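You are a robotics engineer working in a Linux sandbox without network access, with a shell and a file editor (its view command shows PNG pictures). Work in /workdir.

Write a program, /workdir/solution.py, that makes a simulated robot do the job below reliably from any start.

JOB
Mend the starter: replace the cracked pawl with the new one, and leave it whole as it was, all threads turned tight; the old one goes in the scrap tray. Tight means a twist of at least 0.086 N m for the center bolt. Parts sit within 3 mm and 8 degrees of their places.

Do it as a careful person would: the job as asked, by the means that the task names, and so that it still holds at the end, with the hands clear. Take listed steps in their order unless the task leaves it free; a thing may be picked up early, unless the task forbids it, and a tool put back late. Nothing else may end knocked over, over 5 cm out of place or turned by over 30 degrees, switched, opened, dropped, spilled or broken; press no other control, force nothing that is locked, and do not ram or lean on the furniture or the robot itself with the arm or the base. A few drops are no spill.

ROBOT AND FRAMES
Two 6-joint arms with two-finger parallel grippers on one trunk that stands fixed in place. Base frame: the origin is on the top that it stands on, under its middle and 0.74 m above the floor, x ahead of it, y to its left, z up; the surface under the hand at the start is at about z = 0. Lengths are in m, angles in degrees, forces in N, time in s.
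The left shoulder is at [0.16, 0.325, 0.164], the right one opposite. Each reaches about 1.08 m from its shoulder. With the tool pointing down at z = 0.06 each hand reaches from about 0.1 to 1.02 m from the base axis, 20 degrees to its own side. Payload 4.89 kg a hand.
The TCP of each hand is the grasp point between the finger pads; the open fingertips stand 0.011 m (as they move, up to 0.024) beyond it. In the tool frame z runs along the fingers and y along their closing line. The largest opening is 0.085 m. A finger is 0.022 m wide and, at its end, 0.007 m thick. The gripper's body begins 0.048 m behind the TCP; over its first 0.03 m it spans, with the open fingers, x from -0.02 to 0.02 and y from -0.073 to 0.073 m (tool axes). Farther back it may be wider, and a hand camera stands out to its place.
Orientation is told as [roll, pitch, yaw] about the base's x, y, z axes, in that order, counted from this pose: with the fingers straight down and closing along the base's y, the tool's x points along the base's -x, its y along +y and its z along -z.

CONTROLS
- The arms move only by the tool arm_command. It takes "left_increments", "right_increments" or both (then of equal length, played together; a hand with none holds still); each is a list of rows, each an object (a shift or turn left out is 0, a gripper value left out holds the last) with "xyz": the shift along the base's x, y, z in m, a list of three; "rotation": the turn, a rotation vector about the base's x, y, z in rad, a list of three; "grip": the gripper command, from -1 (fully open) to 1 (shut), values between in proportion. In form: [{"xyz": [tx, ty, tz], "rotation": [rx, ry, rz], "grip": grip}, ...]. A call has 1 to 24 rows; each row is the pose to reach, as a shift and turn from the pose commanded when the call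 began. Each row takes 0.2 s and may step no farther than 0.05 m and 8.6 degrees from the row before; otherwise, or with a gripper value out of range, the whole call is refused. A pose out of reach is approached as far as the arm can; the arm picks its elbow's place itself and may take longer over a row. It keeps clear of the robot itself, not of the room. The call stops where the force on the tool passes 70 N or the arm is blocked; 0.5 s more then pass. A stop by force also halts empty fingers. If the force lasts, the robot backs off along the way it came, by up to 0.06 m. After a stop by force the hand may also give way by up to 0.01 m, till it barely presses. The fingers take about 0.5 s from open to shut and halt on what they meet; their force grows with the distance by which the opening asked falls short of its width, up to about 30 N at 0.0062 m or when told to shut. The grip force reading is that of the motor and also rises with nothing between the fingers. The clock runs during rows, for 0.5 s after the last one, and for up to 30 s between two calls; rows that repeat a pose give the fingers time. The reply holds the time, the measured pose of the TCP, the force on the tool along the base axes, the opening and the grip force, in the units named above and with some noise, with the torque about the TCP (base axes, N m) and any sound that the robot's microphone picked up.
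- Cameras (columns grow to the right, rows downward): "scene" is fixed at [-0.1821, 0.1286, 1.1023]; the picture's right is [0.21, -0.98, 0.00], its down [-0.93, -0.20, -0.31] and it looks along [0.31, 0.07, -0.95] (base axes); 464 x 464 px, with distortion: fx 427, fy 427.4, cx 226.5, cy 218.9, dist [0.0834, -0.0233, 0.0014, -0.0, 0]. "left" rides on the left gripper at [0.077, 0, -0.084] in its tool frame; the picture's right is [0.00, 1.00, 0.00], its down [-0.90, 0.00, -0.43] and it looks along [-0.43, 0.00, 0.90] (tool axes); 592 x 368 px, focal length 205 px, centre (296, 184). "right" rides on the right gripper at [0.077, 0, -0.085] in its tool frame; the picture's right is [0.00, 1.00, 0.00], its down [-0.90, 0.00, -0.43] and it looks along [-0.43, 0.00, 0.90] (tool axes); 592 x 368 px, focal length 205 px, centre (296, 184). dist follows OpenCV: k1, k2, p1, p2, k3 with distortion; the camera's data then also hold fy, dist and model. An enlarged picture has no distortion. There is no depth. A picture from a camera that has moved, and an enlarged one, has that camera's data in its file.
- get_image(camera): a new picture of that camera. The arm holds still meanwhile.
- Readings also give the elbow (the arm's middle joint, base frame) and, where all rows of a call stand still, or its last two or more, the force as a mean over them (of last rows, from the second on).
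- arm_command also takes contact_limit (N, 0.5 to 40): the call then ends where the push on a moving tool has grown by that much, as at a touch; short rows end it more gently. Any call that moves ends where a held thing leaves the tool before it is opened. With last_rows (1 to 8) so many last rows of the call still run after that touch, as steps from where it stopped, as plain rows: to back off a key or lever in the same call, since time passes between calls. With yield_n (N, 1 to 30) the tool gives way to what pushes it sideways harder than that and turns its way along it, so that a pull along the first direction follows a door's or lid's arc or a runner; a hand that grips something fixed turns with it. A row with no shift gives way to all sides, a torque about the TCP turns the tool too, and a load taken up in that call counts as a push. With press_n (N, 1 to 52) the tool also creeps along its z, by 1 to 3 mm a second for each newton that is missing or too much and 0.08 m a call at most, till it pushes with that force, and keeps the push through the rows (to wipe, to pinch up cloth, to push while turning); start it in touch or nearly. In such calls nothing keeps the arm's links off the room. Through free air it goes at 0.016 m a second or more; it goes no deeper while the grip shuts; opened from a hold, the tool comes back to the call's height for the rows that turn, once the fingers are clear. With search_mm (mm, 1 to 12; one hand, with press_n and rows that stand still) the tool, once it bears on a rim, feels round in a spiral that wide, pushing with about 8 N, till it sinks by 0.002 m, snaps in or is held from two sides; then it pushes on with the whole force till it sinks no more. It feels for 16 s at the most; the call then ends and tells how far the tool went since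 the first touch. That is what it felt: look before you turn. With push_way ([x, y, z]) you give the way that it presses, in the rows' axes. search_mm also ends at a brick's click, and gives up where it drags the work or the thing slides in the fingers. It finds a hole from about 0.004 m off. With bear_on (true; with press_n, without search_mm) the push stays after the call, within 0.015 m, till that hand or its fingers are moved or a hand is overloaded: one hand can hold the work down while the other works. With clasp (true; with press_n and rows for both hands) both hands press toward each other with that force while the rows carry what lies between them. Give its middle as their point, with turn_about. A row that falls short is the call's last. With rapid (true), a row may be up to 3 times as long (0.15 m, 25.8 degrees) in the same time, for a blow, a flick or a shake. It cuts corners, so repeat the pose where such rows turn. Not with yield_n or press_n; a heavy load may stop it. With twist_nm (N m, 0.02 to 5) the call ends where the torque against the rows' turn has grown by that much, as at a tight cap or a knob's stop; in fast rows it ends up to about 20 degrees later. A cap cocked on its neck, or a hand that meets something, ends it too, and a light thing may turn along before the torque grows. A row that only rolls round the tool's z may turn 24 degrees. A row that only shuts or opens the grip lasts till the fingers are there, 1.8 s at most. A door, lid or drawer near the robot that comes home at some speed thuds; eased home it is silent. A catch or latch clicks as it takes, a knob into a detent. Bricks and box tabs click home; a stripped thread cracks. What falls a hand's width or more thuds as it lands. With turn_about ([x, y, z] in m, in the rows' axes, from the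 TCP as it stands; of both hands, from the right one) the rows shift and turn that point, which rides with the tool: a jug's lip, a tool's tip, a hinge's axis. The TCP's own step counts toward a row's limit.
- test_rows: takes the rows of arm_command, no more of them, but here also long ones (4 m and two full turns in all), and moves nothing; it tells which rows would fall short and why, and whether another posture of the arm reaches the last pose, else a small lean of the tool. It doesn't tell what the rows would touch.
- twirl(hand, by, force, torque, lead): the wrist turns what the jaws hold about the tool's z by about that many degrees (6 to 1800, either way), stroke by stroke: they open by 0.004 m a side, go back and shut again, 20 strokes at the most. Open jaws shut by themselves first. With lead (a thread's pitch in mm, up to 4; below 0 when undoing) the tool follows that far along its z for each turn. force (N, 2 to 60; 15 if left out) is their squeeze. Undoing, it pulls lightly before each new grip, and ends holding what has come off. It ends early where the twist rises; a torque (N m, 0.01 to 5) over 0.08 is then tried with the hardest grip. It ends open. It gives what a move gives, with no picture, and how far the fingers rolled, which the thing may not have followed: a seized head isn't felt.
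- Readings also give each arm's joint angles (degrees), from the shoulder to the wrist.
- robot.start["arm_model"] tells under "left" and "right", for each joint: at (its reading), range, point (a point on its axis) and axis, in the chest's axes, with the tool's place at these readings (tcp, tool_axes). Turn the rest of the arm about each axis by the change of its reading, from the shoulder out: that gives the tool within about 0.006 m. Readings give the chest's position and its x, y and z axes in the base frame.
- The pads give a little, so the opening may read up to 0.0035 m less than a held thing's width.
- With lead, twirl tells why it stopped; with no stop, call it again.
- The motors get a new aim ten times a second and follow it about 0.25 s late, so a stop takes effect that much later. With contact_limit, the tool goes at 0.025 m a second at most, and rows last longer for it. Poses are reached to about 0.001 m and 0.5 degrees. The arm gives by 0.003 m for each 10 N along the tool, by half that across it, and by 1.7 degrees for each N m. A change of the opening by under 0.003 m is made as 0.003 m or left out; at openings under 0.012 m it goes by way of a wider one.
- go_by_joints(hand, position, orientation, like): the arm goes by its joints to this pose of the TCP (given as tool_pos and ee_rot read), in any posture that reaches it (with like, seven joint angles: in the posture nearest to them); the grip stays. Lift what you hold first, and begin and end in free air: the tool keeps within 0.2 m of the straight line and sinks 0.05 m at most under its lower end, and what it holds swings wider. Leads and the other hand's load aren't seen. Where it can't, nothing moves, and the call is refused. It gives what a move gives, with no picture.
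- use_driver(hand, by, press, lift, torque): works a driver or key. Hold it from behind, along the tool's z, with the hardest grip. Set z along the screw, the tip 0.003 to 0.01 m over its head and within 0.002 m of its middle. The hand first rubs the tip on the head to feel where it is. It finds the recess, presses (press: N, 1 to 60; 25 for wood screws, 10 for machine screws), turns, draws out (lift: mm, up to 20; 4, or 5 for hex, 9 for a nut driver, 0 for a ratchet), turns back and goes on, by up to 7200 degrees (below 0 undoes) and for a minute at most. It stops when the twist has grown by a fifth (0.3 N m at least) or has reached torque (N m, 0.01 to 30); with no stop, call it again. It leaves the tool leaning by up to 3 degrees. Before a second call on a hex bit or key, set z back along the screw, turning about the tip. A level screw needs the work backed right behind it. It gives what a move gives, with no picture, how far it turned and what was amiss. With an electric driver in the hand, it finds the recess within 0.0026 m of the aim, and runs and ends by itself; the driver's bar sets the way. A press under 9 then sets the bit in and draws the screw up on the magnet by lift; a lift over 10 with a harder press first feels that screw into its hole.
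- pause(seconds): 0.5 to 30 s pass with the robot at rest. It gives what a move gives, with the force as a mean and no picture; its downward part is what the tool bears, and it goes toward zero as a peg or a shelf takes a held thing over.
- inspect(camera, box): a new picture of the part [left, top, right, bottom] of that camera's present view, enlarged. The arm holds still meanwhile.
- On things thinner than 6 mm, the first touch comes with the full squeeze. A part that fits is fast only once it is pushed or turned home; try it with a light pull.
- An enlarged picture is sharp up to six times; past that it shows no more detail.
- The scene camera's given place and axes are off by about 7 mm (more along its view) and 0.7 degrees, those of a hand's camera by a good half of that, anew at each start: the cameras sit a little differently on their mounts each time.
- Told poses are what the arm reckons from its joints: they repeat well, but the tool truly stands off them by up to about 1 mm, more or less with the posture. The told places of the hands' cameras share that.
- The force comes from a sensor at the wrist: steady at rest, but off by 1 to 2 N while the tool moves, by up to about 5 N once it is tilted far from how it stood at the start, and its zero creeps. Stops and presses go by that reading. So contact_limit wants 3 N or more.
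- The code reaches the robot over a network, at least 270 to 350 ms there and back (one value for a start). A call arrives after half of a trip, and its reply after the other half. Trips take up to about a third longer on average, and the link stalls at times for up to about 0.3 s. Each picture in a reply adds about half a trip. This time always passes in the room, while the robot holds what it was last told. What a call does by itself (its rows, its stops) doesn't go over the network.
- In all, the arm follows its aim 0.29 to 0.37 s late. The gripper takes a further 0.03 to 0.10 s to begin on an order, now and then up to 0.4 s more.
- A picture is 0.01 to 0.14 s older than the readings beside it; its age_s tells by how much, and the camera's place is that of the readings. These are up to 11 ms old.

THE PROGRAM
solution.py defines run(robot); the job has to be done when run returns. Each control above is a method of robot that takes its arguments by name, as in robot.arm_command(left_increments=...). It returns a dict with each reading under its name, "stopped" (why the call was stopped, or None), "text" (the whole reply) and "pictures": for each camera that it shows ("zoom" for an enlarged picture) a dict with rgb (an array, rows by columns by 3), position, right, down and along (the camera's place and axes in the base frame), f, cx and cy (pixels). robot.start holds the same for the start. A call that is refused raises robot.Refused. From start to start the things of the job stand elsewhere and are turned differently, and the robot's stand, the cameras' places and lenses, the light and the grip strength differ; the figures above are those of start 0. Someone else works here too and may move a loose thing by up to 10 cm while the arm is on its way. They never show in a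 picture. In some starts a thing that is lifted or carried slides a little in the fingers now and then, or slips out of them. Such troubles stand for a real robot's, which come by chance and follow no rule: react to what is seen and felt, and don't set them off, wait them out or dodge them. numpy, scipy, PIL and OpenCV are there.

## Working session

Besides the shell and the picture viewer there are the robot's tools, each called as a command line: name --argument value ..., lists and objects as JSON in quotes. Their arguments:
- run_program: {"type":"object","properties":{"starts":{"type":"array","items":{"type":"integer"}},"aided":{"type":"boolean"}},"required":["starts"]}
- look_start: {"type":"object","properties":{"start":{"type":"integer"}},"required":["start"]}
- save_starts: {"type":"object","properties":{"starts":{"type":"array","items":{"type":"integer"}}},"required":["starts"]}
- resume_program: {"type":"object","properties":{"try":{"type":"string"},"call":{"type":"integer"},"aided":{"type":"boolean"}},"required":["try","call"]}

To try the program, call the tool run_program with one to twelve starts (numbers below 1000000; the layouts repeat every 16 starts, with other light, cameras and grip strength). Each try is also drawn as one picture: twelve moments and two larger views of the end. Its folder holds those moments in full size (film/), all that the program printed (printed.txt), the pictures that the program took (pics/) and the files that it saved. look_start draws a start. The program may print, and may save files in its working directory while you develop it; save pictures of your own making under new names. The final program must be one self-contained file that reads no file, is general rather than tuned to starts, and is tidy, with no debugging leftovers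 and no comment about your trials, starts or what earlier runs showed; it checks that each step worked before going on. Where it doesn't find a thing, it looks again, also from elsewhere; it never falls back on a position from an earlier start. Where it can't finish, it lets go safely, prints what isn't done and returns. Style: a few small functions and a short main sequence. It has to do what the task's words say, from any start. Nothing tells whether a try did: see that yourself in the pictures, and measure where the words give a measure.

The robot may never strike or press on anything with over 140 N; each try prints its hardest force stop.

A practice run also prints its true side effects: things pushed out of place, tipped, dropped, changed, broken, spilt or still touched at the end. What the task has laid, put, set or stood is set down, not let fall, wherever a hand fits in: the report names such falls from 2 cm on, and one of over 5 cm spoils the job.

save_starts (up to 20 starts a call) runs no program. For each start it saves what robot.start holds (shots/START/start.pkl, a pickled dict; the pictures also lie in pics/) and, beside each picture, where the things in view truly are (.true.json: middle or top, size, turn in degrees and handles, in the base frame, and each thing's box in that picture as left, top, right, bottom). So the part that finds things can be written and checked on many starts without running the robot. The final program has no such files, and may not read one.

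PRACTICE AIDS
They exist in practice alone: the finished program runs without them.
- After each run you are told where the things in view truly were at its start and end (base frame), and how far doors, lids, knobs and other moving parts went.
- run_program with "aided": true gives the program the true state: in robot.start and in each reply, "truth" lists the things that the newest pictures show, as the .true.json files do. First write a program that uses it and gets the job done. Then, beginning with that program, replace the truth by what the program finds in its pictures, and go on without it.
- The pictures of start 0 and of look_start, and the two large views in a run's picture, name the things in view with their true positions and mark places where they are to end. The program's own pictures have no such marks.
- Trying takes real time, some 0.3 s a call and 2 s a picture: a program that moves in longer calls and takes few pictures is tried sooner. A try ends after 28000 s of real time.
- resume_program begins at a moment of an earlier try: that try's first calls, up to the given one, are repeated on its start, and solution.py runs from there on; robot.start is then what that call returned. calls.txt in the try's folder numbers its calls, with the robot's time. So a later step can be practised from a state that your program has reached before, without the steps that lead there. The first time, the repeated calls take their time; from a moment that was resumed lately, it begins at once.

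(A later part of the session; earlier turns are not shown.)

```bash
cd /workdir && ls && cat mk.sh && cat src/a_geo.py src/b_shapes.py
```

```text
bundle.pkl
bundle.py
dev.py
e1.py
e2.py
e3.py
geo.py
lib0.py
m.png
m2.png
m_scene.png
mk.sh
mont.py
mount8.npy
pics
runs
sets.pkl
shots
solution.py
src
start0
t1.py
t2.py
t3.py
t4.py
t5.py
t6.py
t7.py
t8.py
t9.py
cd /workdir; cat src/a_geo.py src/b_shapes.py src/c_vision.py src/d_hand.py "$@" > solution.py; python -c "import ast;ast.parse(open('solution.py').read())"
"""Replaces the cracked pawl of a recoil starter.

Poses are 4 x 4 matrices in the base frame. A hand's frame stands upright at the TCP: y is the
closing line, the fingers point along -z and the camera rides on the -x side.
"""
import itertools

import cv2
import numpy as np
from numpy.linalg import inv, norm
from scipy.spatial import ConvexHull
from scipy.spatial.transform import Rotation

MM = 0.001


class Trouble(Exception):
    """A step did not work out."""


# ---------------------------------------------------------------- geometry

def pose(x=0.0, y=0.0, z=0.0, yaw=0.0, pitch=0.0, roll=0.0):
    T = np.eye(4)
    T[:3, :3] = Rotation.from_euler('xyz', [roll, pitch, yaw], degrees=True).as_matrix()
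    T[:3, 3] = x, y, z
    return T


def apply(T, points):
    return points @ T[:3, :3].T + T[:3, 3]


def yaw_of(T):
    return np.degrees(np.arctan2(T[1, 0], T[0, 0]))


def wrap(angle, period=360):
    return (angle + period / 2) % period - period / 2


def apart(A, B):
    return norm(A[:2, 3] - B[:2, 3])


def circle(radius, n=24, centre=(0, 0), start=0, span=360):
    angles = np.radians(start + np.linspace(0, span, n, endpoint=span < 360))
    return centre + radius * np.c_[np.cos(angles), np.sin(angles)]


def box(x0, x1, y0, y1):
    return np.array([(x0, y0), (x1, y0), (x1, y1), (x0, y1)], float)


def at(outline, z):
    """A flat outline at height z, from mm to m."""
    return np.c_[outline, np.full(len(outline), z)] * MM


def loop(outline, z):
    return at(np.vstack([outline, outline[:1]]), z)


def prism(outline, bottom, top):
    return np.vstack([at(outline, bottom), at(outline, top)])


def disc(radius, z, centre=(0, 0)):
    """A circle as a chain of chords whose middles lie on it."""
    n = int(12 + 1.2 * radius)
    return loop(circle(radius / np.cos(np.pi / n), n, centre), z)


class Shape:
    """A thing as the edges that show in pictures and the convex solids that hide edges."""

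    def __init__(self, lines, solids, spacing=2 * MM):
        points, ways = [], []
        for a, b in itertools.chain(*(zip(line, line[1:]) for line in lines)):
            n = max(1, int(norm(b - a) / spacing))
            points += [a + (b - a) * (i + 0.5) / n for i in range(n)]
            ways += [(b - a) / norm(b - a)] * n
        self.points, self.ways = np.array(points), np.array(ways)
        self.corners = np.vstack(solids)
        self.solids = [np.unique(ConvexHull(s).equations.round(6), axis=0) for s in solids]

    def hides(self, T, points, eye):
        """Which of the points the shape, standing at T, hides from the eye."""
        points, eye = apply(inv(T), points), apply(inv(T), eye)
        hidden = np.zeros(len(points), bool)
        for planes in self.solids:
            height = points @ planes[:, :3].T + planes[:, 3] + 0.15 * MM
            climb = (eye - points) @ planes[:, :3].T + 1e-12
            enter = np.where(climb < 0, -height / climb, 0).max(1, initial=0)
            leave = np.where(climb > 0, -height / climb, 1).min(1, initial=1)
            hidden |= enter < leave
        return hidden

    def distance(self, T, points):
        """About how far outside the shape the points lie."""
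        points = apply(inv(T), points)
        return np.min([(points @ s[:, :3].T + s[:, 3]).max(-1) for s in self.solids], 0)


# ---------------------------------------------------------------- the things (outlines in mm)

def starter_shape():
    lines = [disc(65, 29.6), disc(60.2, 26), disc(9.9, 38), disc(5.5, 54)]
    for angle in (-90, 30, 150):
        ear = circle(76.9, 1, start=angle)[0]
        lines += [disc(3.3, 29.6, ear), at(circle(9.25, 8, ear, angle - 70, 140), 29.6),
                  at(circle(70.9, 30, (0, 0), angle + 13, 94), 29.6)]
    return Shape(lines, [prism(circle(70), 0, 26), prism(circle(10), 26, 38),
                         prism(circle(5.5), 38, 54)])


def pawl_shape():
    heel = np.vstack([[(23.9, 5.0)], circle(7.05, 10, (0, 0), 90, 180), [(19.4, -6.2)]])
    toe = np.array([(19.4, -6.2), (30.9, -8.7), (36.4, -8.2), (36.7, -7.5), (35, -2.1), (23.9, 5)])
    outline = np.vstack([heel[1:], toe[1:]])
    lines = [line for z in (0, 12) for line in (loop(outline, z), disc(3.1, z))]
    lines += [prism([corner], 0, 12) for corner in toe[[2, 4, 5]]]
    return Shape(lines, [prism(heel, 0, 12), prism(toe, 0, 12)], 1.5 * MM)


def tray_shape():
    rim = np.vstack([circle(10, 4, (55 * x, 40 * y), start, 90)
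                     for x, y, start in [(1, 1, 0), (-1, 1, 90), (-1, -1, 180), (1, -1, 270)]])
    return Shape([loop(rim, 30), loop(rim - 3 * np.sign(rim), 30)], [prism(rim, 0, 4)], 5 * MM)


STARTER, PAWL, TRAY = starter_shape(), pawl_shape(), tray_shape()
PLATE = Shape([disc(29, 2.25), disc(15, 12), disc(15, 2.25)],
              [prism(circle(29), 0, 2.25), prism(circle(15), 2.25, 12)])
WASHER = Shape([disc(10.5, 0), disc(10.4, 7.5)], [prism(circle(10.5), 0, 7.5)])
BOLT = Shape([loop(circle(7.3, 6), 9.5), disc(9, 1.5)],
             [prism(circle(7.5, 6), 1.5, 9.5), prism(circle(9), 0, 1.5), prism(circle(3), -18, 0)],
             1 * MM)
LEAFLET = Shape([], [np.vstack([at(box(-210, 210, 0, 193), 0), at(box(-210, 210, 130, 140), 265)])])


def finger_reach(width):
    """How far the fingertips stand beyond the TCP."""
    return np.interp(width, [0, 0.013, 0.03, 0.045, 0.06, 0.073, 0.085],
                     [0.024, 0.0243, 0.0235, 0.0218, 0.0189, 0.0152, 0.0107])


def fingers_shape(width):
    lines, solids = [], [prism(box(-37, 37, -40, 40), 48, 120)]
    tip = -finger_reach(width) / MM
    for side in (-1, 1):
        face, seam, back, link, knuckle = side * (width / MM / 2 + np.array([0.05, 1.57, 6.65, 16, 35]))
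        lines += [MM * np.array(line) + (0, 0, tip * MM) for line in (
            [(-11, seam, 3.1), (-11, back, 3.1), (-11, back, 37), (-11, seam, 37), (-11, seam, 3.1)],
            [(-7, face, -0.4), (7, face, -0.4)], [(11, face, 5), (11, face, 36.9), (11, seam, 36.9)])]
        solids += [prism(box(-11, 11, face, back), tip + 3.1, tip + 36.9),
                   prism(box(-9, 9, face, back), tip, tip + 3.1),
                   prism(box(-7.5, 7.5, back, link), tip + 10, 48),
                   prism(box(-19, 19, back, knuckle), tip + 42, 60)]
    return Shape(lines, solids, 1 * MM)


# What each thing looks like from afar: (colour, points at which it shows that colour).
PRINTS = np.vstack([circle(38, 8, (-25, 68)), circle(26, 6, (130, 72))]) * MM
BORDER = np.array([(x, 7) for x in range(-195, 196, 39)]
                  + [(x, y) for x in (65, 195) for y in (40, 80, 120)]) * MM
LOOKS = {
    STARTER: [('red', at(circle(67), 28)), ('dark', at(circle(48, 12), 26)),
              ('wood', at(circle(105, 12), 0))],
    TRAY: [('yellow', at(np.vstack([circle(20, 6), circle(45, 12)]), 15)),
           ('wood', at(circle(105, 12), 0))],
    PAWL: [('white', at(np.vstack([[(0, 0)], circle(4, 4)]), 8)), ('wood', at(circle(36, 16), 0))],
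    LEAFLET: [('white', BORDER @ [(1, 0, 0), (0, 0.45, 0.89)]),
              ('ink', PRINTS @ [(1, 0, 0), (0, 0.45, 0.89)]),
              ('wood', at([(x, -14) for x in range(-195, 196, 39)], 0))],
}
```

```bash
cd /workdir && cat src/c_vision.py src/d_hand.py
```

```text
# ---------------------------------------------------------------- seeing

class View:
    """A picture with its camera. `screens` lists the (shape, pose) that stand in the way."""

    def __init__(self, picture, camera=None, screens=()):
        self.rgb, self.camera, self.screens = np.float32(picture['rgb']), camera, list(screens)
        if camera is None:
            axes = np.transpose([picture[key] for key in ('right', 'down', 'along')])
            self.camera = pose(*picture['position'])
            self.camera[:3, :3] = Rotation.from_matrix(axes).as_matrix()
        self.eye = self.camera[:3, 3]
        lens = [(picture['f'], 0, picture['cx'] - 0.5),
                (0, picture.get('fy', picture['f']), picture['cy'] - 0.5), (0, 0, 1)]
        self.matrix = np.float32(lens @ inv(self.camera)[:3])

    def project(self, points):
        q = apply(self.matrix, points)
        return q[..., :2] / np.maximum(q[..., 2:], 1e-3)

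    def shows(self, points):
        uv = self.project(points)
        return ((uv > 2) & (uv < np.array(self.rgb.shape[1::-1]) - 3)).all(-1)

    def read(self, image, points):
        """The image's values where the points appear; 0 outside the picture."""
        uv = np.float32(self.project(points))
        flat = uv.reshape(-1, 2)
        flat = np.pad(flat, ((0, -len(flat) % 1000), (0, 0))).reshape(-1, 1000, 2)
        values = cv2.remap(image, flat, None, cv2.INTER_LINEAR)
        return values.ravel()[:uv.size // 2].reshape(uv.shape[:-1])

    def edges(self, shape, T, others=()):
        """The shape's edge points that show when it stands at T, and their normals in the picture."""
        points = apply(T, shape.points)
        keep = self.shows(points)
        for screen, place in [(shape, T), *self.screens, *others]:
            keep &= ~screen.hides(place, points, self.eye)
        points, ways = points[keep], shape.ways[keep] @ T[:3, :3].T
        along = self.project(points + ways * MM) - self.project(points)
        return points, along[:, ::-1] * (1, -1) / (norm(along, axis=1, keepdims=True) + 1e-9)

    def colours(self, wood=None):
        """Maps from 0 to 1 of the colours that matter, judged against that of the bench."""
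        if wood is None:
            bench = at(list(itertools.product(range(-50, 260, 10), range(-300, 300, 10))), 0)
            u, v = self.project(bench[self.shows(bench)]).astype(int).T
            warm = self.rgb[v, u][self.rgb[v, u, 0] > 1.3 * self.rgb[v, u, 2] + 10]
            wood = np.median(warm, 0)
        r, g, b = np.log((self.rgb + 8) / (wood + 8)).transpose(2, 0, 1)

        def ramp(x, a, b):
            return np.clip((x - a) / (b - a), 0, 1)

        red, dark = ramp(r - g, 0.2, 0.5), ramp(g, -0.3, -0.6) * ramp(b - r, 0.1, 0.3)
        return {'red': red, 'dark': dark, 'ink': np.maximum(red, ramp(g, -0.3, -0.6)),
                'yellow': ramp(g - b, 0.25, 0.5),
                'white': ramp(b - r, 0.2, 0.45) * ramp(g, -0.15, 0.1),
                'wood': ramp(abs(r - g), 0.2, 0.1) * ramp(abs(g - b), 0.35, 0.2)
                * ramp(abs(r - b), 0.4, 0.25)}


def grid(centre, half, step):
    offsets = np.arange(-half, half + step / 2, step)
    return np.float32([(centre[0] + x, centre[1] + y, 0) for x in offsets for y in offsets])


def spot(view, shape):
    """Where on the bench the picture's colours best match the thing's looks: (score, pose)."""
    maps, best = view.colours(), (0, None)
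    places = grid((0.1, 0), 0.42, 0.012 if shape is LEAFLET else 0.004)
    for yaw in range(0, 360, 4 if shape is LEAFLET else 360):
        left, score = places, np.ones(len(places))
        for colour, points in LOOKS[shape]:
            score = score * view.read(maps[colour], left[:, None] + apply(pose(yaw=yaw), points)).mean(1)
            left, score = left[score >= best[0]], score[score >= best[0]]
            if not len(left):
                break
        else:
            best = score.max(), pose(*left[score.argmax()], yaw)
    return best


def nearest_edges(view, points, normals, reach):
    """For each point, how many pixels along its normal the picture has an edge, and how clear it is."""
    steps = np.arange(-np.ceil(reach) - 1.5, np.ceil(reach) + 2, 0.5)
    uv = np.float32(view.project(points)[:, None] + normals[:, None] * steps[:, None])
    profile = cv2.remap(cv2.GaussianBlur(view.rgb, (0, 0), 0.7), uv, None, cv2.INTER_CUBIC,
                        borderMode=cv2.BORDER_REPLICATE)
    slope = norm(np.diff(np.sqrt(np.maximum(profile, 0) + 5), axis=1), axis=2) * 2
    left, mid, right = slope[:, :-2], slope[:, 1:-1], slope[:, 2:]
    offsets = steps[1:-2] + 0.25 + 0.25 * (left - right) / np.minimum(left - 2 * mid + right, -1e-6)
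    clear = np.clip((mid - 0.1) / 0.3, 0, 1) * (mid >= np.maximum(left, right))
    pick = np.arange(len(mid)), (clear * np.sqrt(mid) * np.exp(-(offsets / reach) ** 2)).argmax(1)
    return np.clip(offsets[pick], -99, 99), clear[pick]


def fit(view, shape, T, slack, frame=None, others=()):
    """Moves the shape from T until its edges lie on the picture's: (share of edges that do, pose).

    slack: how far off T may be in x, y, z, yaw, pitch and roll of `frame` (upright if left out).
    """
    frame = pose(*T[:3, 3], yaw_of(T)) if frame is None else frame
    slack, x, start = np.array(slack, float), np.zeros(6), inv(frame) @ T
    scale = view.matrix[0, :3] @ view.camera[:3, 0] / norm(T[:3, 3] - view.eye)
    for reach in np.geomspace(np.clip(1.5 * slack[0] * scale, 3, 25), 2, 10):
        points, normals = view.edges(shape, T, others)
        if len(points) < 12:
            return 0, T
        offsets, clear = nearest_edges(view, points, normals, reach)
        local, uv = apply(inv(frame @ pose(*x * slack)), points), view.project(points)
        slopes = np.transpose([((view.project(apply(frame @ pose(*(x + d) * slack), local)) - uv)
                                * normals).sum(1) * 10 for d in np.eye(6) / 10])
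        weights = clear / (1 + (2 * offsets / reach) ** 2) * 400 / reach ** 2 / len(points)
        x += np.linalg.solve(slopes.T * weights @ slopes + np.eye(6), slopes.T * weights @ offsets - x)
        T = frame @ pose(*x * slack) @ start
    return np.mean(clear * (abs(offsets) < 1 + 0.15 * MM * scale)), T


def search(view, shape, rests, centre, half, others=(), step=1.5 * MM):
    """The likeliest poses of the shape within `half` of the centre; rests: how it may lie, at the origin."""
    scale = view.matrix[0, :3] @ view.camera[:3, 0] / norm(centre - view.eye)
    smooth = cv2.GaussianBlur(np.sqrt(view.rgb + 5), (0, 0), 1)
    dx, dy = (cv2.Sobel(smooth, -1, *order, scale=1 / 8) for order in ((1, 0), (0, 1)))
    whole, maps = np.hypot(norm(dx, axis=2), norm(dy, axis=2)) + 1e-6, []
    for c, s in circle(1, 16)[:8]:
        across = norm(c * dx + s * dy, axis=2)
        clear = np.clip((across - 0.08) / 0.25, 0, 1) * (across / whole) ** 8
        size = 1 + 2 * int(step * scale / 2)
        maps.append(cv2.blur(cv2.dilate(np.float32(clear), np.ones((size, size))), (size, size)))
    places, found = grid((0, 0), half, step), []
    for rest in rests:
        T = pose(*centre[:2]) @ rest
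        points, normals = view.edges(shape, T, others)
        some = slice(None, None, 1 + len(points) // 70)
        points, ways = np.float32(points[some]), np.degrees(np.arctan2(*normals[some].T[::-1]))
        bins = np.round(ways / 22.5) % 8
        score = sum(view.read(maps[k], places[:, None] + points[bins == k]).sum(1)
                    for k in range(8) if k in bins) / max(len(points), 1)
        found.append((np.max(score), pose(*places[np.argmax(score)]) @ T))
    return [T for _, T in sorted(found, key=lambda item: -item[0])]


# ---------------------------------------------------------------- moving

CARRY_Z = 0.115     # the fingertips and what they hold pass over the starter at this TCP height
HIGH_Z = 0.33       # and over the leaflet at this one
# Balls (x, y, z, radius) that wrap the hand, in its frame.
HAND_BALLS = np.array([(0, -0.04, 0, 0.02), (0, 0.04, 0, 0.02), (0, -0.045, 0.06, 0.035),
                       (0, 0.045, 0.06, 0.035), (-0.077, 0, 0.095, 0.035), (0, 0, 0.15, 0.045),
                       (0, 0, 0.25, 0.05)])


class Hand:
    """One arm. For planning, its upright poses are (x, y, z, twist of the wrist)."""

    def __init__(self, robot, name, places):
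        self.robot, self.name, self.places = robot, name, places
        self.side = 1 if name == 'left' else -1
        self.home = pose(0.27, 0.86 * self.side, HIGH_Z, 90 * self.side)
        self.mount, self.held_width = np.eye(4), None
        self.note(robot.start)

    def note(self, reply):
        self.reply, self.width = reply, reply[self.name + '_gripper_width']
        self.pose = pose(*reply[self.name + '_tool_pos'], *reply[self.name + '_ee_rot'][::-1])
        if self.held_width and self.width < self.held_width - 4 * MM:
            self.held_width = None
            raise Trouble('a part slipped out of the fingers')
        return reply['stopped']

    def rows(self, poses):
        axes = Rotation.from_matrix([T[:3, :3] for T in (self.pose, *poses)])
        turns, summed = (axes[1:] * axes[0].inv()).as_rotvec(), (axes[1:] * axes[:-1].inv()).as_rotvec().cumsum(0)
        turns = np.where(norm(summed, axis=1, keepdims=True) < 3.1, turns, summed)
        return {self.name + '_increments': [{'xyz': (T - self.pose)[:3, 3].tolist(), 'rotation': turn.tolist()}
                                            for T, turn in zip(poses, turns)]}

    def follow(self, poses, **options):
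        """Goes through the poses; returns why it stopped short, if it did."""
        for i in range(0, len(poses), 22):
            if self.note(self.robot.arm_command(**self.rows(poses[i:i + 22]), **options)):
                return self.reply['stopped']
            if norm((poses[i:i + 22][-1] - self.pose)[:3, 3]) > 0.01:
                return 'out of reach'

    def line(self, goal, step):
        shift = (goal - self.pose)[:3, 3]
        turn = Rotation.from_matrix(goal[:3, :3] @ self.pose[:3, :3].T).as_rotvec()
        n = int(max(norm(shift) / step, np.degrees(norm(turn)) / 7)) + 1
        poses = np.repeat([self.pose], n, 0)
        shares = np.arange(1, n + 1)[:, None] / n
        poses[:, :3, 3] += shares * shift
        poses[:, :3, :3] = Rotation.from_rotvec(shares * turn).as_matrix() @ self.pose[:3, :3]
        return poses

    def go(self, goal, exact=False):
        """Moves straight to the goal through free air."""
        for _ in range(4 if exact else 1):
            if self.follow(self.line(goal, 0.015 if self.held_width else 0.04)):
                raise Trouble('the arm was held up')
            if norm((goal - self.pose)[:3, 3]) < 0.15 * MM:
                break

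    def feel(self, goal, limit=5):
        """Moves gently to the goal or to the first touch; returns the way left."""
        self.follow(self.line(goal, 3 * MM), contact_limit=limit)
        return norm((goal - self.pose)[:3, 3])

    def rise(self, z):
        if self.pose[2, 3] < z:
            self.go(pose(z=z - self.pose[2, 3]) @ self.pose)

    def jaws(self, width):
        self.held_width = None
        rows = [{'grip': float(np.clip(1 - 2 * width / 0.085, -1, 1))}]
        self.note(self.robot.arm_command(**{self.name + '_increments': rows}))
        return self.width

    def heading(self, ways):
        """The direction of the arm's plane when the TCP is at these places."""
        x, y = ways[..., 0] - 0.06, ways[..., 1] - 0.42 * self.side
        return np.degrees(np.arctan2(y, x) + self.side * np.arcsin(np.minimum(0.133 / np.hypot(x, y), 1)))

    def config(self, T):
        return np.r_[T[:3, 3], wrap(yaw_of(T) - self.heading(T[:3, 3]))]

    def crowding(self, configs):
        """A cost for being near the leaflet, the robot's pole, the arm's own base or a wall shelf."""
        heading = self.heading(configs)
        arm = np.array([(-0.1, 0.127 * self.side, 0.242, 0.065), (-0.25, 0.127 * self.side, 0.33, 0.05)])
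        from_base = norm(configs[..., :2] - (0.06, 0.42 * self.side), axis=-1)
        cost = (np.maximum(0.235 - from_base, 0) / 0.01) ** 2
        for balls, yaw in ((HAND_BALLS, heading + configs[..., 3]), (arm, heading)):
            c, s = np.cos(np.radians(yaw))[..., None], np.sin(np.radians(yaw))[..., None]
            bx, by, bz, radius = balls.T
            points = configs[..., None, :3] + np.stack([c * bx - s * by, s * bx + c * by, bz + 0 * c], -1)
            x, y, z = np.moveaxis(points, -1, 0)
            pole = np.hypot(x - np.clip(x, -0.09, np.where(z < 0.15, 0.05, 0)), y) - 0.035
            wall = np.where(z + radius > 0.5, 0.35, 0.42) - abs(x)
            near = (np.maximum(radius + 0.04 - pole, 0) ** 2 + np.maximum(radius - wall, 0) ** 2) / 0.02 ** 2
            if LEAFLET in self.places:
                gap = LEAFLET.distance(self.places[LEAFLET], points) - radius
                near += (np.maximum(0.035 - gap, 0) / 0.004) ** 2
            cost += near.sum(-1)
        return cost

    def routes(self, goal):
        """Ways to the goal, best first: up, across by at most one waypoint, and down."""
        start, end, ways = self.config(self.pose), self.config(goal), []
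        for z in (CARRY_Z, 0.2, HIGH_Z) if LEAFLET in self.places else (HIGH_Z,):
            a, b = (np.r_[c[:2], max(c[2], z), c[3]] for c in (start, end))
            middle = (a + b) / 2
            vias = [(x, y * self.side) for x in (0.12, 0.16, 0.2, 0.25, 0.3) for y in (-0.12, 0, 0.12, 0.35)]
            ways += [[start, a, np.r_[via, middle[2], twist], b, end] for via in [middle[:2]] + vias
                     for twist in (a[3], middle[3], b[3], -120, 0, 120)]
        ways = np.array(ways)
        shares = np.linspace(0, 1, 9)[1:, None]
        dense = (ways[:, :-1, None] * (1 - shares) + ways[:, 1:, None] * shares).reshape(len(ways), -1, 4)
        length = norm(np.diff(dense, axis=1, prepend=ways[:, :1]) * (1, 1, 1, 0.001), axis=2)
        cost = (length * (1 + 5 * dense[..., 2] * bool(self.held_width) + self.crowding(dense))).sum(1)
        return ways[np.argsort(cost)]

    def poses(self, way, step, turn):
        """Poses along the way, at most `step` and `turn` apart."""
        fine = np.vstack([np.linspace(a, b, 60) for a, b in zip(way, way[1:])])
        fine[:, 3] += self.heading(fine)
        moves = np.diff(fine, axis=0, prepend=fine[:1])
        clock = np.cumsum(np.maximum(norm(moves[:, :3], axis=1) / step, abs(moves[:, 3]) / turn))
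        legs = np.r_[0, clock[59::60]]
        ticks = np.concatenate([np.linspace(a, b, int(b - a + 1.99))[1:] for a, b in zip(legs, legs[1:])])
        return [pose(*(np.interp(t, clock, column) for column in fine.T)) for t in np.r_[ticks, legs[-1]]]

    def route(self, goal, then=(), tries=4):
        """A way that the robot can follow to the goal and on through `then`, or None."""
        if abs(self.config(goal)[3]) > 170:
            return None
        for way in self.routes(goal)[:tries ** 2:tries]:
            rows = self.rows(self.poses(way, 0.16, 45)[-24 + len(then):] + list(then))
            if 'every row is in reach' in self.robot.test_rows(**rows)['text']:
                return way

    def travel(self, goal):
        way = self.route(goal)
        if way is None or self.follow(self.poses(way, 0.02 if self.held_width else 0.045, 7.5)):
            raise Trouble('no way there')

    def look(self, point=None, half=0.06):
        """A picture from the hand's camera; with a point, enlarged to show `half` around it."""
        screens = [(fingers_shape(self.width), self.pose)]
        if point is None:
            return View(self.robot.get_image(camera=self.name)['pictures'][self.name], self.mount, screens)
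        x, y, z = apply(inv(self.pose @ CAMERA), point)
        h = np.clip(204.7 * half / z, 31, 184)
        w = h * 592 / 368
        u, v = np.clip(296 + 204.7 * x / z, w, 592 - w), np.clip(184 + 204.7 * y / z, h, 368 - h)
        reply = self.robot.inspect(camera=self.name, box=[float(k) for k in (u - w, v - h, u + w, v + h)])
        return View(reply['pictures']['zoom'], self.mount, screens)


CAMERA = pose(-0.077, 0, 0.0845, 90, 0, 154.5)
```

```bash
cd /workdir && cat src/dbg.py dev.py e2.py t4.py t8.py mont.py; ls runs
```

```text
# ================= development only
import json as _json, time as _time
def six(T):
    e=Rotation.from_matrix(T[:3,:3]).as_euler('xyz',degrees=True); return np.round(np.r_[T[:3,3]*1000,e[::-1]],1).tolist()
class Spy:
    def __init__(s,robot):
        s.robot=robot; s.start=robot.start; s.Refused=robot.Refused; s.n=0; s.log={}; s.last=dict(robot.start); s.truth={}; s.take(robot.start)
    def take(s,r):
        for t in r.get('truth',[]) or []: s.truth[t['name']]=t
    def __getattr__(s,name):
        f=getattr(s.robot,name)
        def g(**k):
            r=f(**k); s.n+=1; s.take(r)
            if name!='test_rows': s.last.update({a:b for a,b in r.items() if a.startswith(('left_','right_','clock'))})
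            if name in('inspect','get_image'):
                c=k['camera']
                p=list(r['pictures'].values())[0]
                if c!='scene':
                    s.log[s.n]={'cam':c,'pos':list(s.last[c+'_tool_pos']),'rot':list(s.last[c+'_ee_rot']),'w':s.last[c+'_gripper_width'],'sum':int(p['rgb'].sum()),'t':s.last['clock']}
                    _json.dump(s.log,open('views.json','w'))
            elif name!='test_rows' and r.get('stopped'): print('   [%d] stop:'%s.n,str(r['stopped'])[:110])
            return r
        return g
import json,glob,pickle,time
exec(''.join(open('/workdir/src/'+f).read() for f in ['a_geo.py','b_shapes.py','c_vision.py']))
np.set_printoptions(precision=4,suppress=True,linewidth=160)
def load(f):
    f=f.replace('.png','').replace('.json','')
    c=json.load(open(f+'.json')); c['rgb']=cv2.imread(f+'.png')[:,:,::-1].copy()
    if 'dist' in c:
        K=np.array([[c['f'],0,c['cx']-.5],[0,c['fy'],c['cy']-.5],[0,0,1]]); c['rgb']=cv2.undistort(c['rgb'],K,np.array(c['dist']))
    return c
def things(i):
    th={}
    for f in glob.glob(f'/workdir/shots/{i}/pics/*.true.json'):
        for t in json.load(open(f))['things']: th[t['name']]=t
    return th
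def six(T):
    e=Rotation.from_matrix(T[:3,:3]).as_euler('xyz',degrees=True); return np.round(np.r_[T[:3,3]*1000,e[::-1]],2)
def draw(view,items,z=2,others=()):
    im=cv2.resize(view.rgb[:,:,::-1].astype('uint8'),None,fx=z,fy=z,interpolation=cv2.INTER_CUBIC)
    for sh,T in items:
        p,n=view.edges(sh,T,[o for o in list(items)+list(others) if o[1] is not T])
        if not len(p): continue
        o,c=nearest_edges(view,p,n,2)
        for (u,v),oo,cc in zip(view.project(p),o,c): cv2.circle(im,(int((u+.5)*z),int((v+.5)*z)),1,(0,255,0) if cc>.5 and abs(oo)<1.3 else (255,0,255),-1)
    return im
def mont(ims,cols,out='/workdir/m.png'):
    h=max(i.shape[0] for i in ims); w=max(i.shape[1] for i in ims); m=np.zeros(((len(ims)+cols-1)//cols*h,cols*w,3),np.uint8)
    for k,i in enumerate(ims): m[k//cols*h:k//cols*h+i.shape[0],k%cols*w:k%cols*w+i.shape[1]]=i
    cv2.imwrite(out,m)
exec(open('/workdir/src/d_hand.py').read())
def runviews(run):
    log=json.load(open(f'/workdir/{run}/views.json')); by={v['sum']:v for v in log.values()}; out=[]
    for f in sorted(glob.glob(f'/workdir/{run}/pics/*png')):
        p=load(f); q=by.get(int(p['rgb'].sum()))
        if q: out.append((f.split('/')[-1][:3],p,pose(*q['pos'],*q['rot'][::-1]),q['w']))
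    return out
def run(robot):
    robot=Spy(robot); places={}
    hands=[Hand(robot,n,places) for n in('left','right')]
    for h in sorted(hands,key=lambda h:-h.side*h.pose[1,3]):
        x,y,z=h.pose[:3,3]
        h.go(pose(min(x,0.3),y,z)); h.rise(HIGH_Z); h.travel(h.home)
    views=[View(robot.inspect(camera='scene',box=[0,0,464,464])['pictures']['zoom'])]
    st=spot(views[0],STARTER)[1]
    h=hands[int(st[1,3]>0)]; h.jaws(0)
    for yaw in (180,90*h.side,0,-90*h.side):
        h.travel(pose(0.22,0,HIGH_Z,yaw)); views.append(h.look())
    for sh,n in [(STARTER,'center bolt'),(TRAY,'scrap'),(PAWL,'new pawl'),(LEAFLET,'recoil starter leaflet')]:
        q=robot.truth.get(n); out=[]; res=[spot(v,sh) for v in views]
        for s,T in res:
            if T is None: continue
            if sh is LEAFLET: T=T@pose(0,0.0965)
            out.append('%.2f %s'%(s,np.round((T[:2,3]-(q.get('centre') or q['top'])[:2])*1000) if q else np.round(T[:2,3],2)))
        print(n,' | '.join(out)); places[sh]=max(res,key=lambda r:r[0])[1]
    c=np.array(robot.truth['center bolt']['centre']); print('bolt',c,robot.truth['center bolt']['yaw'])
    h.jaws(0.06)
    for k,yaw in enumerate(h.heading(c)+np.array([150,90,30,-30,-90,-150])*h.side):
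        T=pose(c[0],c[1],0.12,yaw)@pose(0.03*(k%2))
        try: h.travel(T); h.look(c,0.085)
        except Trouble as e: print(yaw,e)
    h.travel(pose(0.2,0.1*h.side,0.2,180))
    for w in (0.085,0.07,0.055,0.03,0.013):
        h.jaws(w); h.look(apply(h.pose,np.array([0,0,0.0])),0.035 if w>0.05 else 0.028)
    print(robot.test_rows(**h.rows([pose(0.1,0,0.2,180),pose(0.0,0,0.2,180),pose(0.2,0,0.2,180)]))['text'])
    h.travel(h.home)
    print('calls',robot.n,robot.last['clock'])
from dev import *
for i in range(32):
    v=View(load(f'shots/{i}/pics/000_scene')); th=things(i); out=[]; t=time.time()
    for sh,n in [(STARTER,'center bolt'),(TRAY,'scrap'),(PAWL,'new pawl'),(LEAFLET,'recoil starter leaflet')]:
        s,T=spot(v,sh); q=th.get(n) or things((i+16)%32).get(n)
        if sh is LEAFLET: T=T@pose(0,0.0965)
        e=np.round((T[:2,3]-(q.get('centre') or q['top'])[:2])*1000) if q else np.round(T[:2,3],2)
        out.append(f'{s:.2f} {e}'+(f' yaw {wrap(yaw_of(T)-(q["yaw"] if q else 0)):.0f}' if sh is LEAFLET else ''))
    print(i,' | '.join(out),round(time.time()-t,1))
from dev import *
X=pickle.load(open('bundle.pkl','rb')); ims=[]
for r in (26,21,12,3):
    q=X['M%d'%r]; M=pose(*q[:3]*MM,*q[3:])
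    for n,p,H,w in runviews(f'runs/018_start{r}')[-5:]:
        v=View(p,CAMERA); sh=fingers_shape(w); t=time.time()
        c=search(v,sh,[pose(z=z*MM) for z in range(-12,13)],np.zeros(3),.011,step=.7*MM)
        s,T=max((fit(v,sh,T,[.001,.001,.001,.4,.4,.4]) for T in c[:3]),key=lambda q:q[0])
        print(r,w,round(s,2),six(pose(z=.024)@M@T@pose(z=-.024)),round(time.time()-t,1))
import sys,cv2,numpy as np
# usage: mont.py out cols scale files...
out=sys.argv[1]; cols=int(sys.argv[2]); sc=float(sys.argv[3]); fs=sys.argv[4:]
ims=[]
for f in fs:
    im=cv2.imread(f); im=cv2.resize(im,None,fx=sc,fy=sc,interpolation=cv2.INTER_CUBIC if sc>1 else cv2.INTER_AREA)
    cv2.putText(im,'/'.join(f.split('/')[-3:]).replace('pics/',''),(4,14),0,0.45,(0,255,0),1); ims.append(im)
h=max(i.shape[0] for i in ims); w=max(i.shape[1] for i in ims)
rows=(len(ims)+cols-1)//cols
m=np.zeros((rows*h,cols*w,3),np.uint8)
for k,i in enumerate(ims):
    m[k//cols*h:k//cols*h+i.shape[0],k%cols*w:k%cols*w+i.shape[1]]=i
cv2.imwrite(out,m)
002_start8
003_start8
004_start8
005_start8
007_start8
008_start11
008_start13
008_start14
008_start18
008_start19
008_start2
008_start23
008_start25
008_start27
008_start3
008_start7
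008_start9
009_start8
010_start8
011_start8
012_start19
013_start19
014_start8
015_start8
016_start12
016_start21
016_start26
016_start3
017_start26
018_start12
018_start21
018_start26
018_start3
```

View /workdir/start0/pics/000_scene.png

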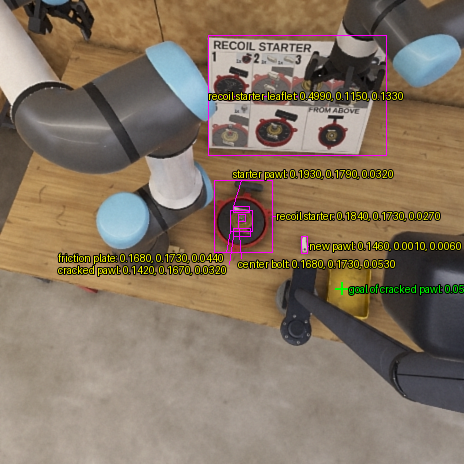

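```bash
cd /workdir && ls runs/018_start26 runs/018_start26/pics runs/014_start8 runs/014_start8/pics; cat runs/018_start26/printed.txt; cat shots/0/pics/000_scene.true.json; cat e1.py e3.py lib0.py
```

```text
runs/014_start8:
calls.txt
film
film.png
pics
printed.txt
solution.py

runs/014_start8/pics:
036_left.json
036_left.png
062_left.json
062_left.png
104_left.json
104_left.png
143_left.json
143_left.png
184_left.json
184_left.png

runs/018_start26:
calls.txt
film
film.png
pics
printed.txt
solution.py
views.json

runs/018_start26/pics:
000_left.json
000_left.png
000_right.json
000_right.png
000_scene.json
000_scene.png
011_zoom.json
011_zoom.png
017_right.json
017_right.png
022_right.json
022_right.png
026_right.json
026_right.png
029_right.json
029_right.png
037_zoom.json
037_zoom.png
040_zoom.json
040_zoom.png
044_zoom.json
044_zoom.png
048_zoom.json
048_zoom.png
051_zoom.json
051_zoom.png
055_zoom.json
055_zoom.png
060_zoom.json
060_zoom.png
062_zoom.json
062_zoom.png
064_zoom.json
064_zoom.png
067_zoom.json
067_zoom.png
069_zoom.json
069_zoom.png
center bolt 0.37 [-6. 16.] | 0.07 [14. -4.] | 0.02 [ 174. -504.] | 0.03 [74.  4.] | 0.05 [-2.  4.]
scrap 0.97 [ 1. 34.] | 0.83 [  9. -14.] | 0.89 [ -3. -14.] | 0.39 [ 37. -22.] | 0.41 [ 9. 18.]
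new pawl 1.00 [-18.  15.] | 0.87 [ -86. -425.] | 1.00 [-6.  3.] | 0.69 [ 290. -105.] | 0.97 [2. 7.]
recoil starter leaflet 0.31 [-5. 29.] | 0.78 [ 5. 10.] | 0.26 [-639. -341.] | 0.65 [ -7. -14.] | 0.27 [ 5. -2.]
bolt [0.026 0.2   0.053] -88.0
right hand would fall short: row 2 (row 2: the arm would meet the robot's body; short by 0.03 m and 0.0 degrees; another posture of the arm reaches the last pose)
calls 60 100.5
{"time_s": 0.0, "things": [{"name": "recoil starter", "centre": [0.184, 0.173, 0.027], "size": [0.151, 0.203, 0.054], "yaw": -90.0, "tilt": 0, "foot_top_z": [0.0, 0.054], "box": [214, 180, 272, 252]}, {"name": "new pawl", "centre": [0.146, 0.001, 0.006], "size": [0.044, 0.016, 0.012], "yaw": 19.0, "tilt": 0, "foot_top_z": [0.0, 0.012], "box": [301, 236, 307, 253]}, {"name": "starter pawl", "centre": [0.193, 0.179, 0.032], "size": [0.044, 0.016, 0.012], "yaw": 90.0, "tilt": 0, "foot_top_z": [0.026, 0.038], "box": [233, 206, 249, 212]}, {"name": "friction plate", "centre": [0.168, 0.173, 0.044], "size": [0.058, 0.058, 0.012], "yaw": -90.0, "tilt": 0, "foot_top_z": [0.038, 0.05], "box": [230, 210, 252, 231]}, {"name": "center bolt", "centre": [0.168, 0.173, 0.053], "size": [0.018, 0.018, 0.028], "yaw": -90.0, "tilt": 0, "foot_top_z": [0.039, 0.067], "box": [238, 214, 245, 221]}, {"name": "cracked pawl", "centre": [0.142, 0.167, 0.032], "size": [0.044, 0.016, 0.012], "yaw": -90.0, "tilt": 0, "foot_top_z": [0.026, 0.038], "box": [233, 228, 250, 236]}, {"name": "scrap", "top": [0.051, -0.122, 0.004], "size": [0.124, 0.094], "yaw": 2.0}, {"name": "recoil starter leaflet", "centre": [0.499, 0.115, 0.133], "size": [0.42, 0.193, 0.265], "yaw": -81.0, "tilt": 0, "foot_top_z": [0.0, 0.265], "box": [208, 35, 386, 155]}]}def run(robot):
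    a=Arm(robot,'left'); o=Arm(robot,'right'); b=np.array([0.157,0.021,0])
    o.move([0.3,-0.3,0.33],0); o.move([0.3,-0.62,0.33],-30)
    a.move([0.25,0.1,0.3],0)
    for yaw,z,off in [(0,0.2,0.06),(-90,0.13,0.02),(-180,0.13,0.02),(-45,0.12,0.0),(-135,0.12,0)]:
        a.move(b+[0,0,z]+off*np.array([np.cos(np.radians(yaw)),np.sin(np.radians(yaw)),0]),yaw)
        a.zoom(b+[0.01,0,0.03],0.095)
    a.move([0.15,-0.15,0.2],-150); a.zoom([0.009,-0.192,0.02],0.08)
    a.move([0.2,0,0.3],-180); robot.get_image(camera='left')
    a.move([0.2,0,0.3],-90); a.move([0.2,0,0.3],0); robot.get_image(camera='left')
    a.move([0.2,0.1,0.2],-90)
    o.move([0.25,-0.4,0.25],90); o.move([0.2,-0.15,0.07],90); o.grip(0.045); o.show()
    a.r=o.r
    a.move([0.2,0.06,0.11],R=Rot.from_euler('x',-35,degrees=True).as_matrix()@down(-90)); a.show()
    a.zoom([0.2,-0.15,0.09],0.06)
def run(robot):
    places={}
    h=Hand.__new__(Hand); robot.start=robot.pause(seconds=0.5); h=Hand(robot,'right',places)
    way=h.routes(pose(0.22,0,HIGH_Z,180))[0]; print(way)
    rows=h.rows(h.poses(way,0.16,45)); print([np.round(r['rotation'],2).tolist() for r in rows['right_increments']])
    r=robot.test_rows(**rows); print(r.keys(), r['text'])
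    for r in rows['right_increments']:
        v=np.array(r['rotation'])
        if v[2]<-0.1: r['rotation']=(v*(1-2*np.pi/norm(v))).tolist()
    print(robot.test_rows(**rows)['text'])
import numpy as np, cv2, json
from scipy.spatial.transform import Rotation as Rot
DOWN=np.diag([-1.,1,-1])
def down(yaw): return Rot.from_euler('z',yaw,degrees=True).as_matrix()@DOWN
class Arm:
    def __init__(s,robot,side):
        s.robot=robot; s.side=side; s.r=robot.start
        if side+'_tool_pos' not in s.r: s.r=robot.pause(seconds=0.5)
    def get(s,k): return np.array(s.r[s.side+'_'+k])
    @property
    def pos(s): return s.get('tool_pos')
    @property
    def R(s): return Rot.from_euler('xyz',s.get('ee_rot'),degrees=True).as_matrix()@DOWN
    @property
    def yaw(s): return s.get('ee_rot')[2]
    def show(s,tag=''):
        print(tag,'t',s.r['clock'],s.pos,s.get('ee_rot'),'F',s.get('force'),'T',s.get('torque'),'w',s.get('gripper_width'),'gf',s.get('grip_force'),'q',s.get('joint angles'),'STOP',str(s.r['stopped'])[:150])
        extra=[l for l in s.r['text'].split('\n') if not l.startswith(('left_','right_','chest','clock')) and 'allow a turn' not in l and not l.startswith('stopped')]
        if extra: print('    >>',extra)
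    def cmd(s,rows,**k):
        s.r=s.robot.arm_command(**{s.side+'_increments':rows},**k); return s.r
    def rows(s,pos,yaw=None,step=0.04,grip=None,R=None):
        d=np.array(pos)-s.pos
        if R is None: R=s.R if yaw is None else down(yaw)
        rv=Rot.from_matrix(R@s.R.T).as_rotvec()
        if yaw is None and R is None: rv=rv*0
        n=int(max(1,np.ceil(np.linalg.norm(d)/step),np.ceil(np.degrees(np.linalg.norm(rv))/8.3)))
        rows=[{'xyz':list(d*i/n),'rotation':list(rv*i/n)} for i in range(1,n+1)]
        if grip is not None:
            for r in rows: r['grip']=grip
        return rows
    def move(s,pos,yaw=None,step=0.04,grip=None,R=None,**k):
        while True:
            rows=s.rows(pos,yaw,step,grip,R)
            s.cmd(rows[:24],**k)
            if len(rows)<=24 or s.r['stopped']: return s.r
    def grip(s,width):
        g=float(np.clip(1-2*width/0.085,-1,1)); return s.cmd([{'grip':g}])
    def zoom(s,p,half):
        c=s.pos+s.R@np.array([0.077,0,-0.084]); q=s.R.T@(np.array(p)-c)
        x,y,z=q[1],q@np.array([-0.903,0,-0.43]),q@np.array([-0.43,0,0.903])
        u,v=296+204.7*x/z,184+204.7*y/z; h=max(204.7*half/z,30.7); w=h*592/368
        u=np.clip(u,w,592-w); v=np.clip(v,h,368-h)
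        return s.robot.inspect(camera=s.side,box=[float(u-w),float(v-h),float(u+w),float(v+h)])['pictures']['zoom']
def truth(r,name):
    for t in r.get('truth',[]):
        if t['name']==name: return t
def tr(r,*names):
    for n in names:
        t=truth(r,n)
        if t: print('     ',n,t['centre'],t['yaw'],t['tilt'],t['foot_top_z'])
```

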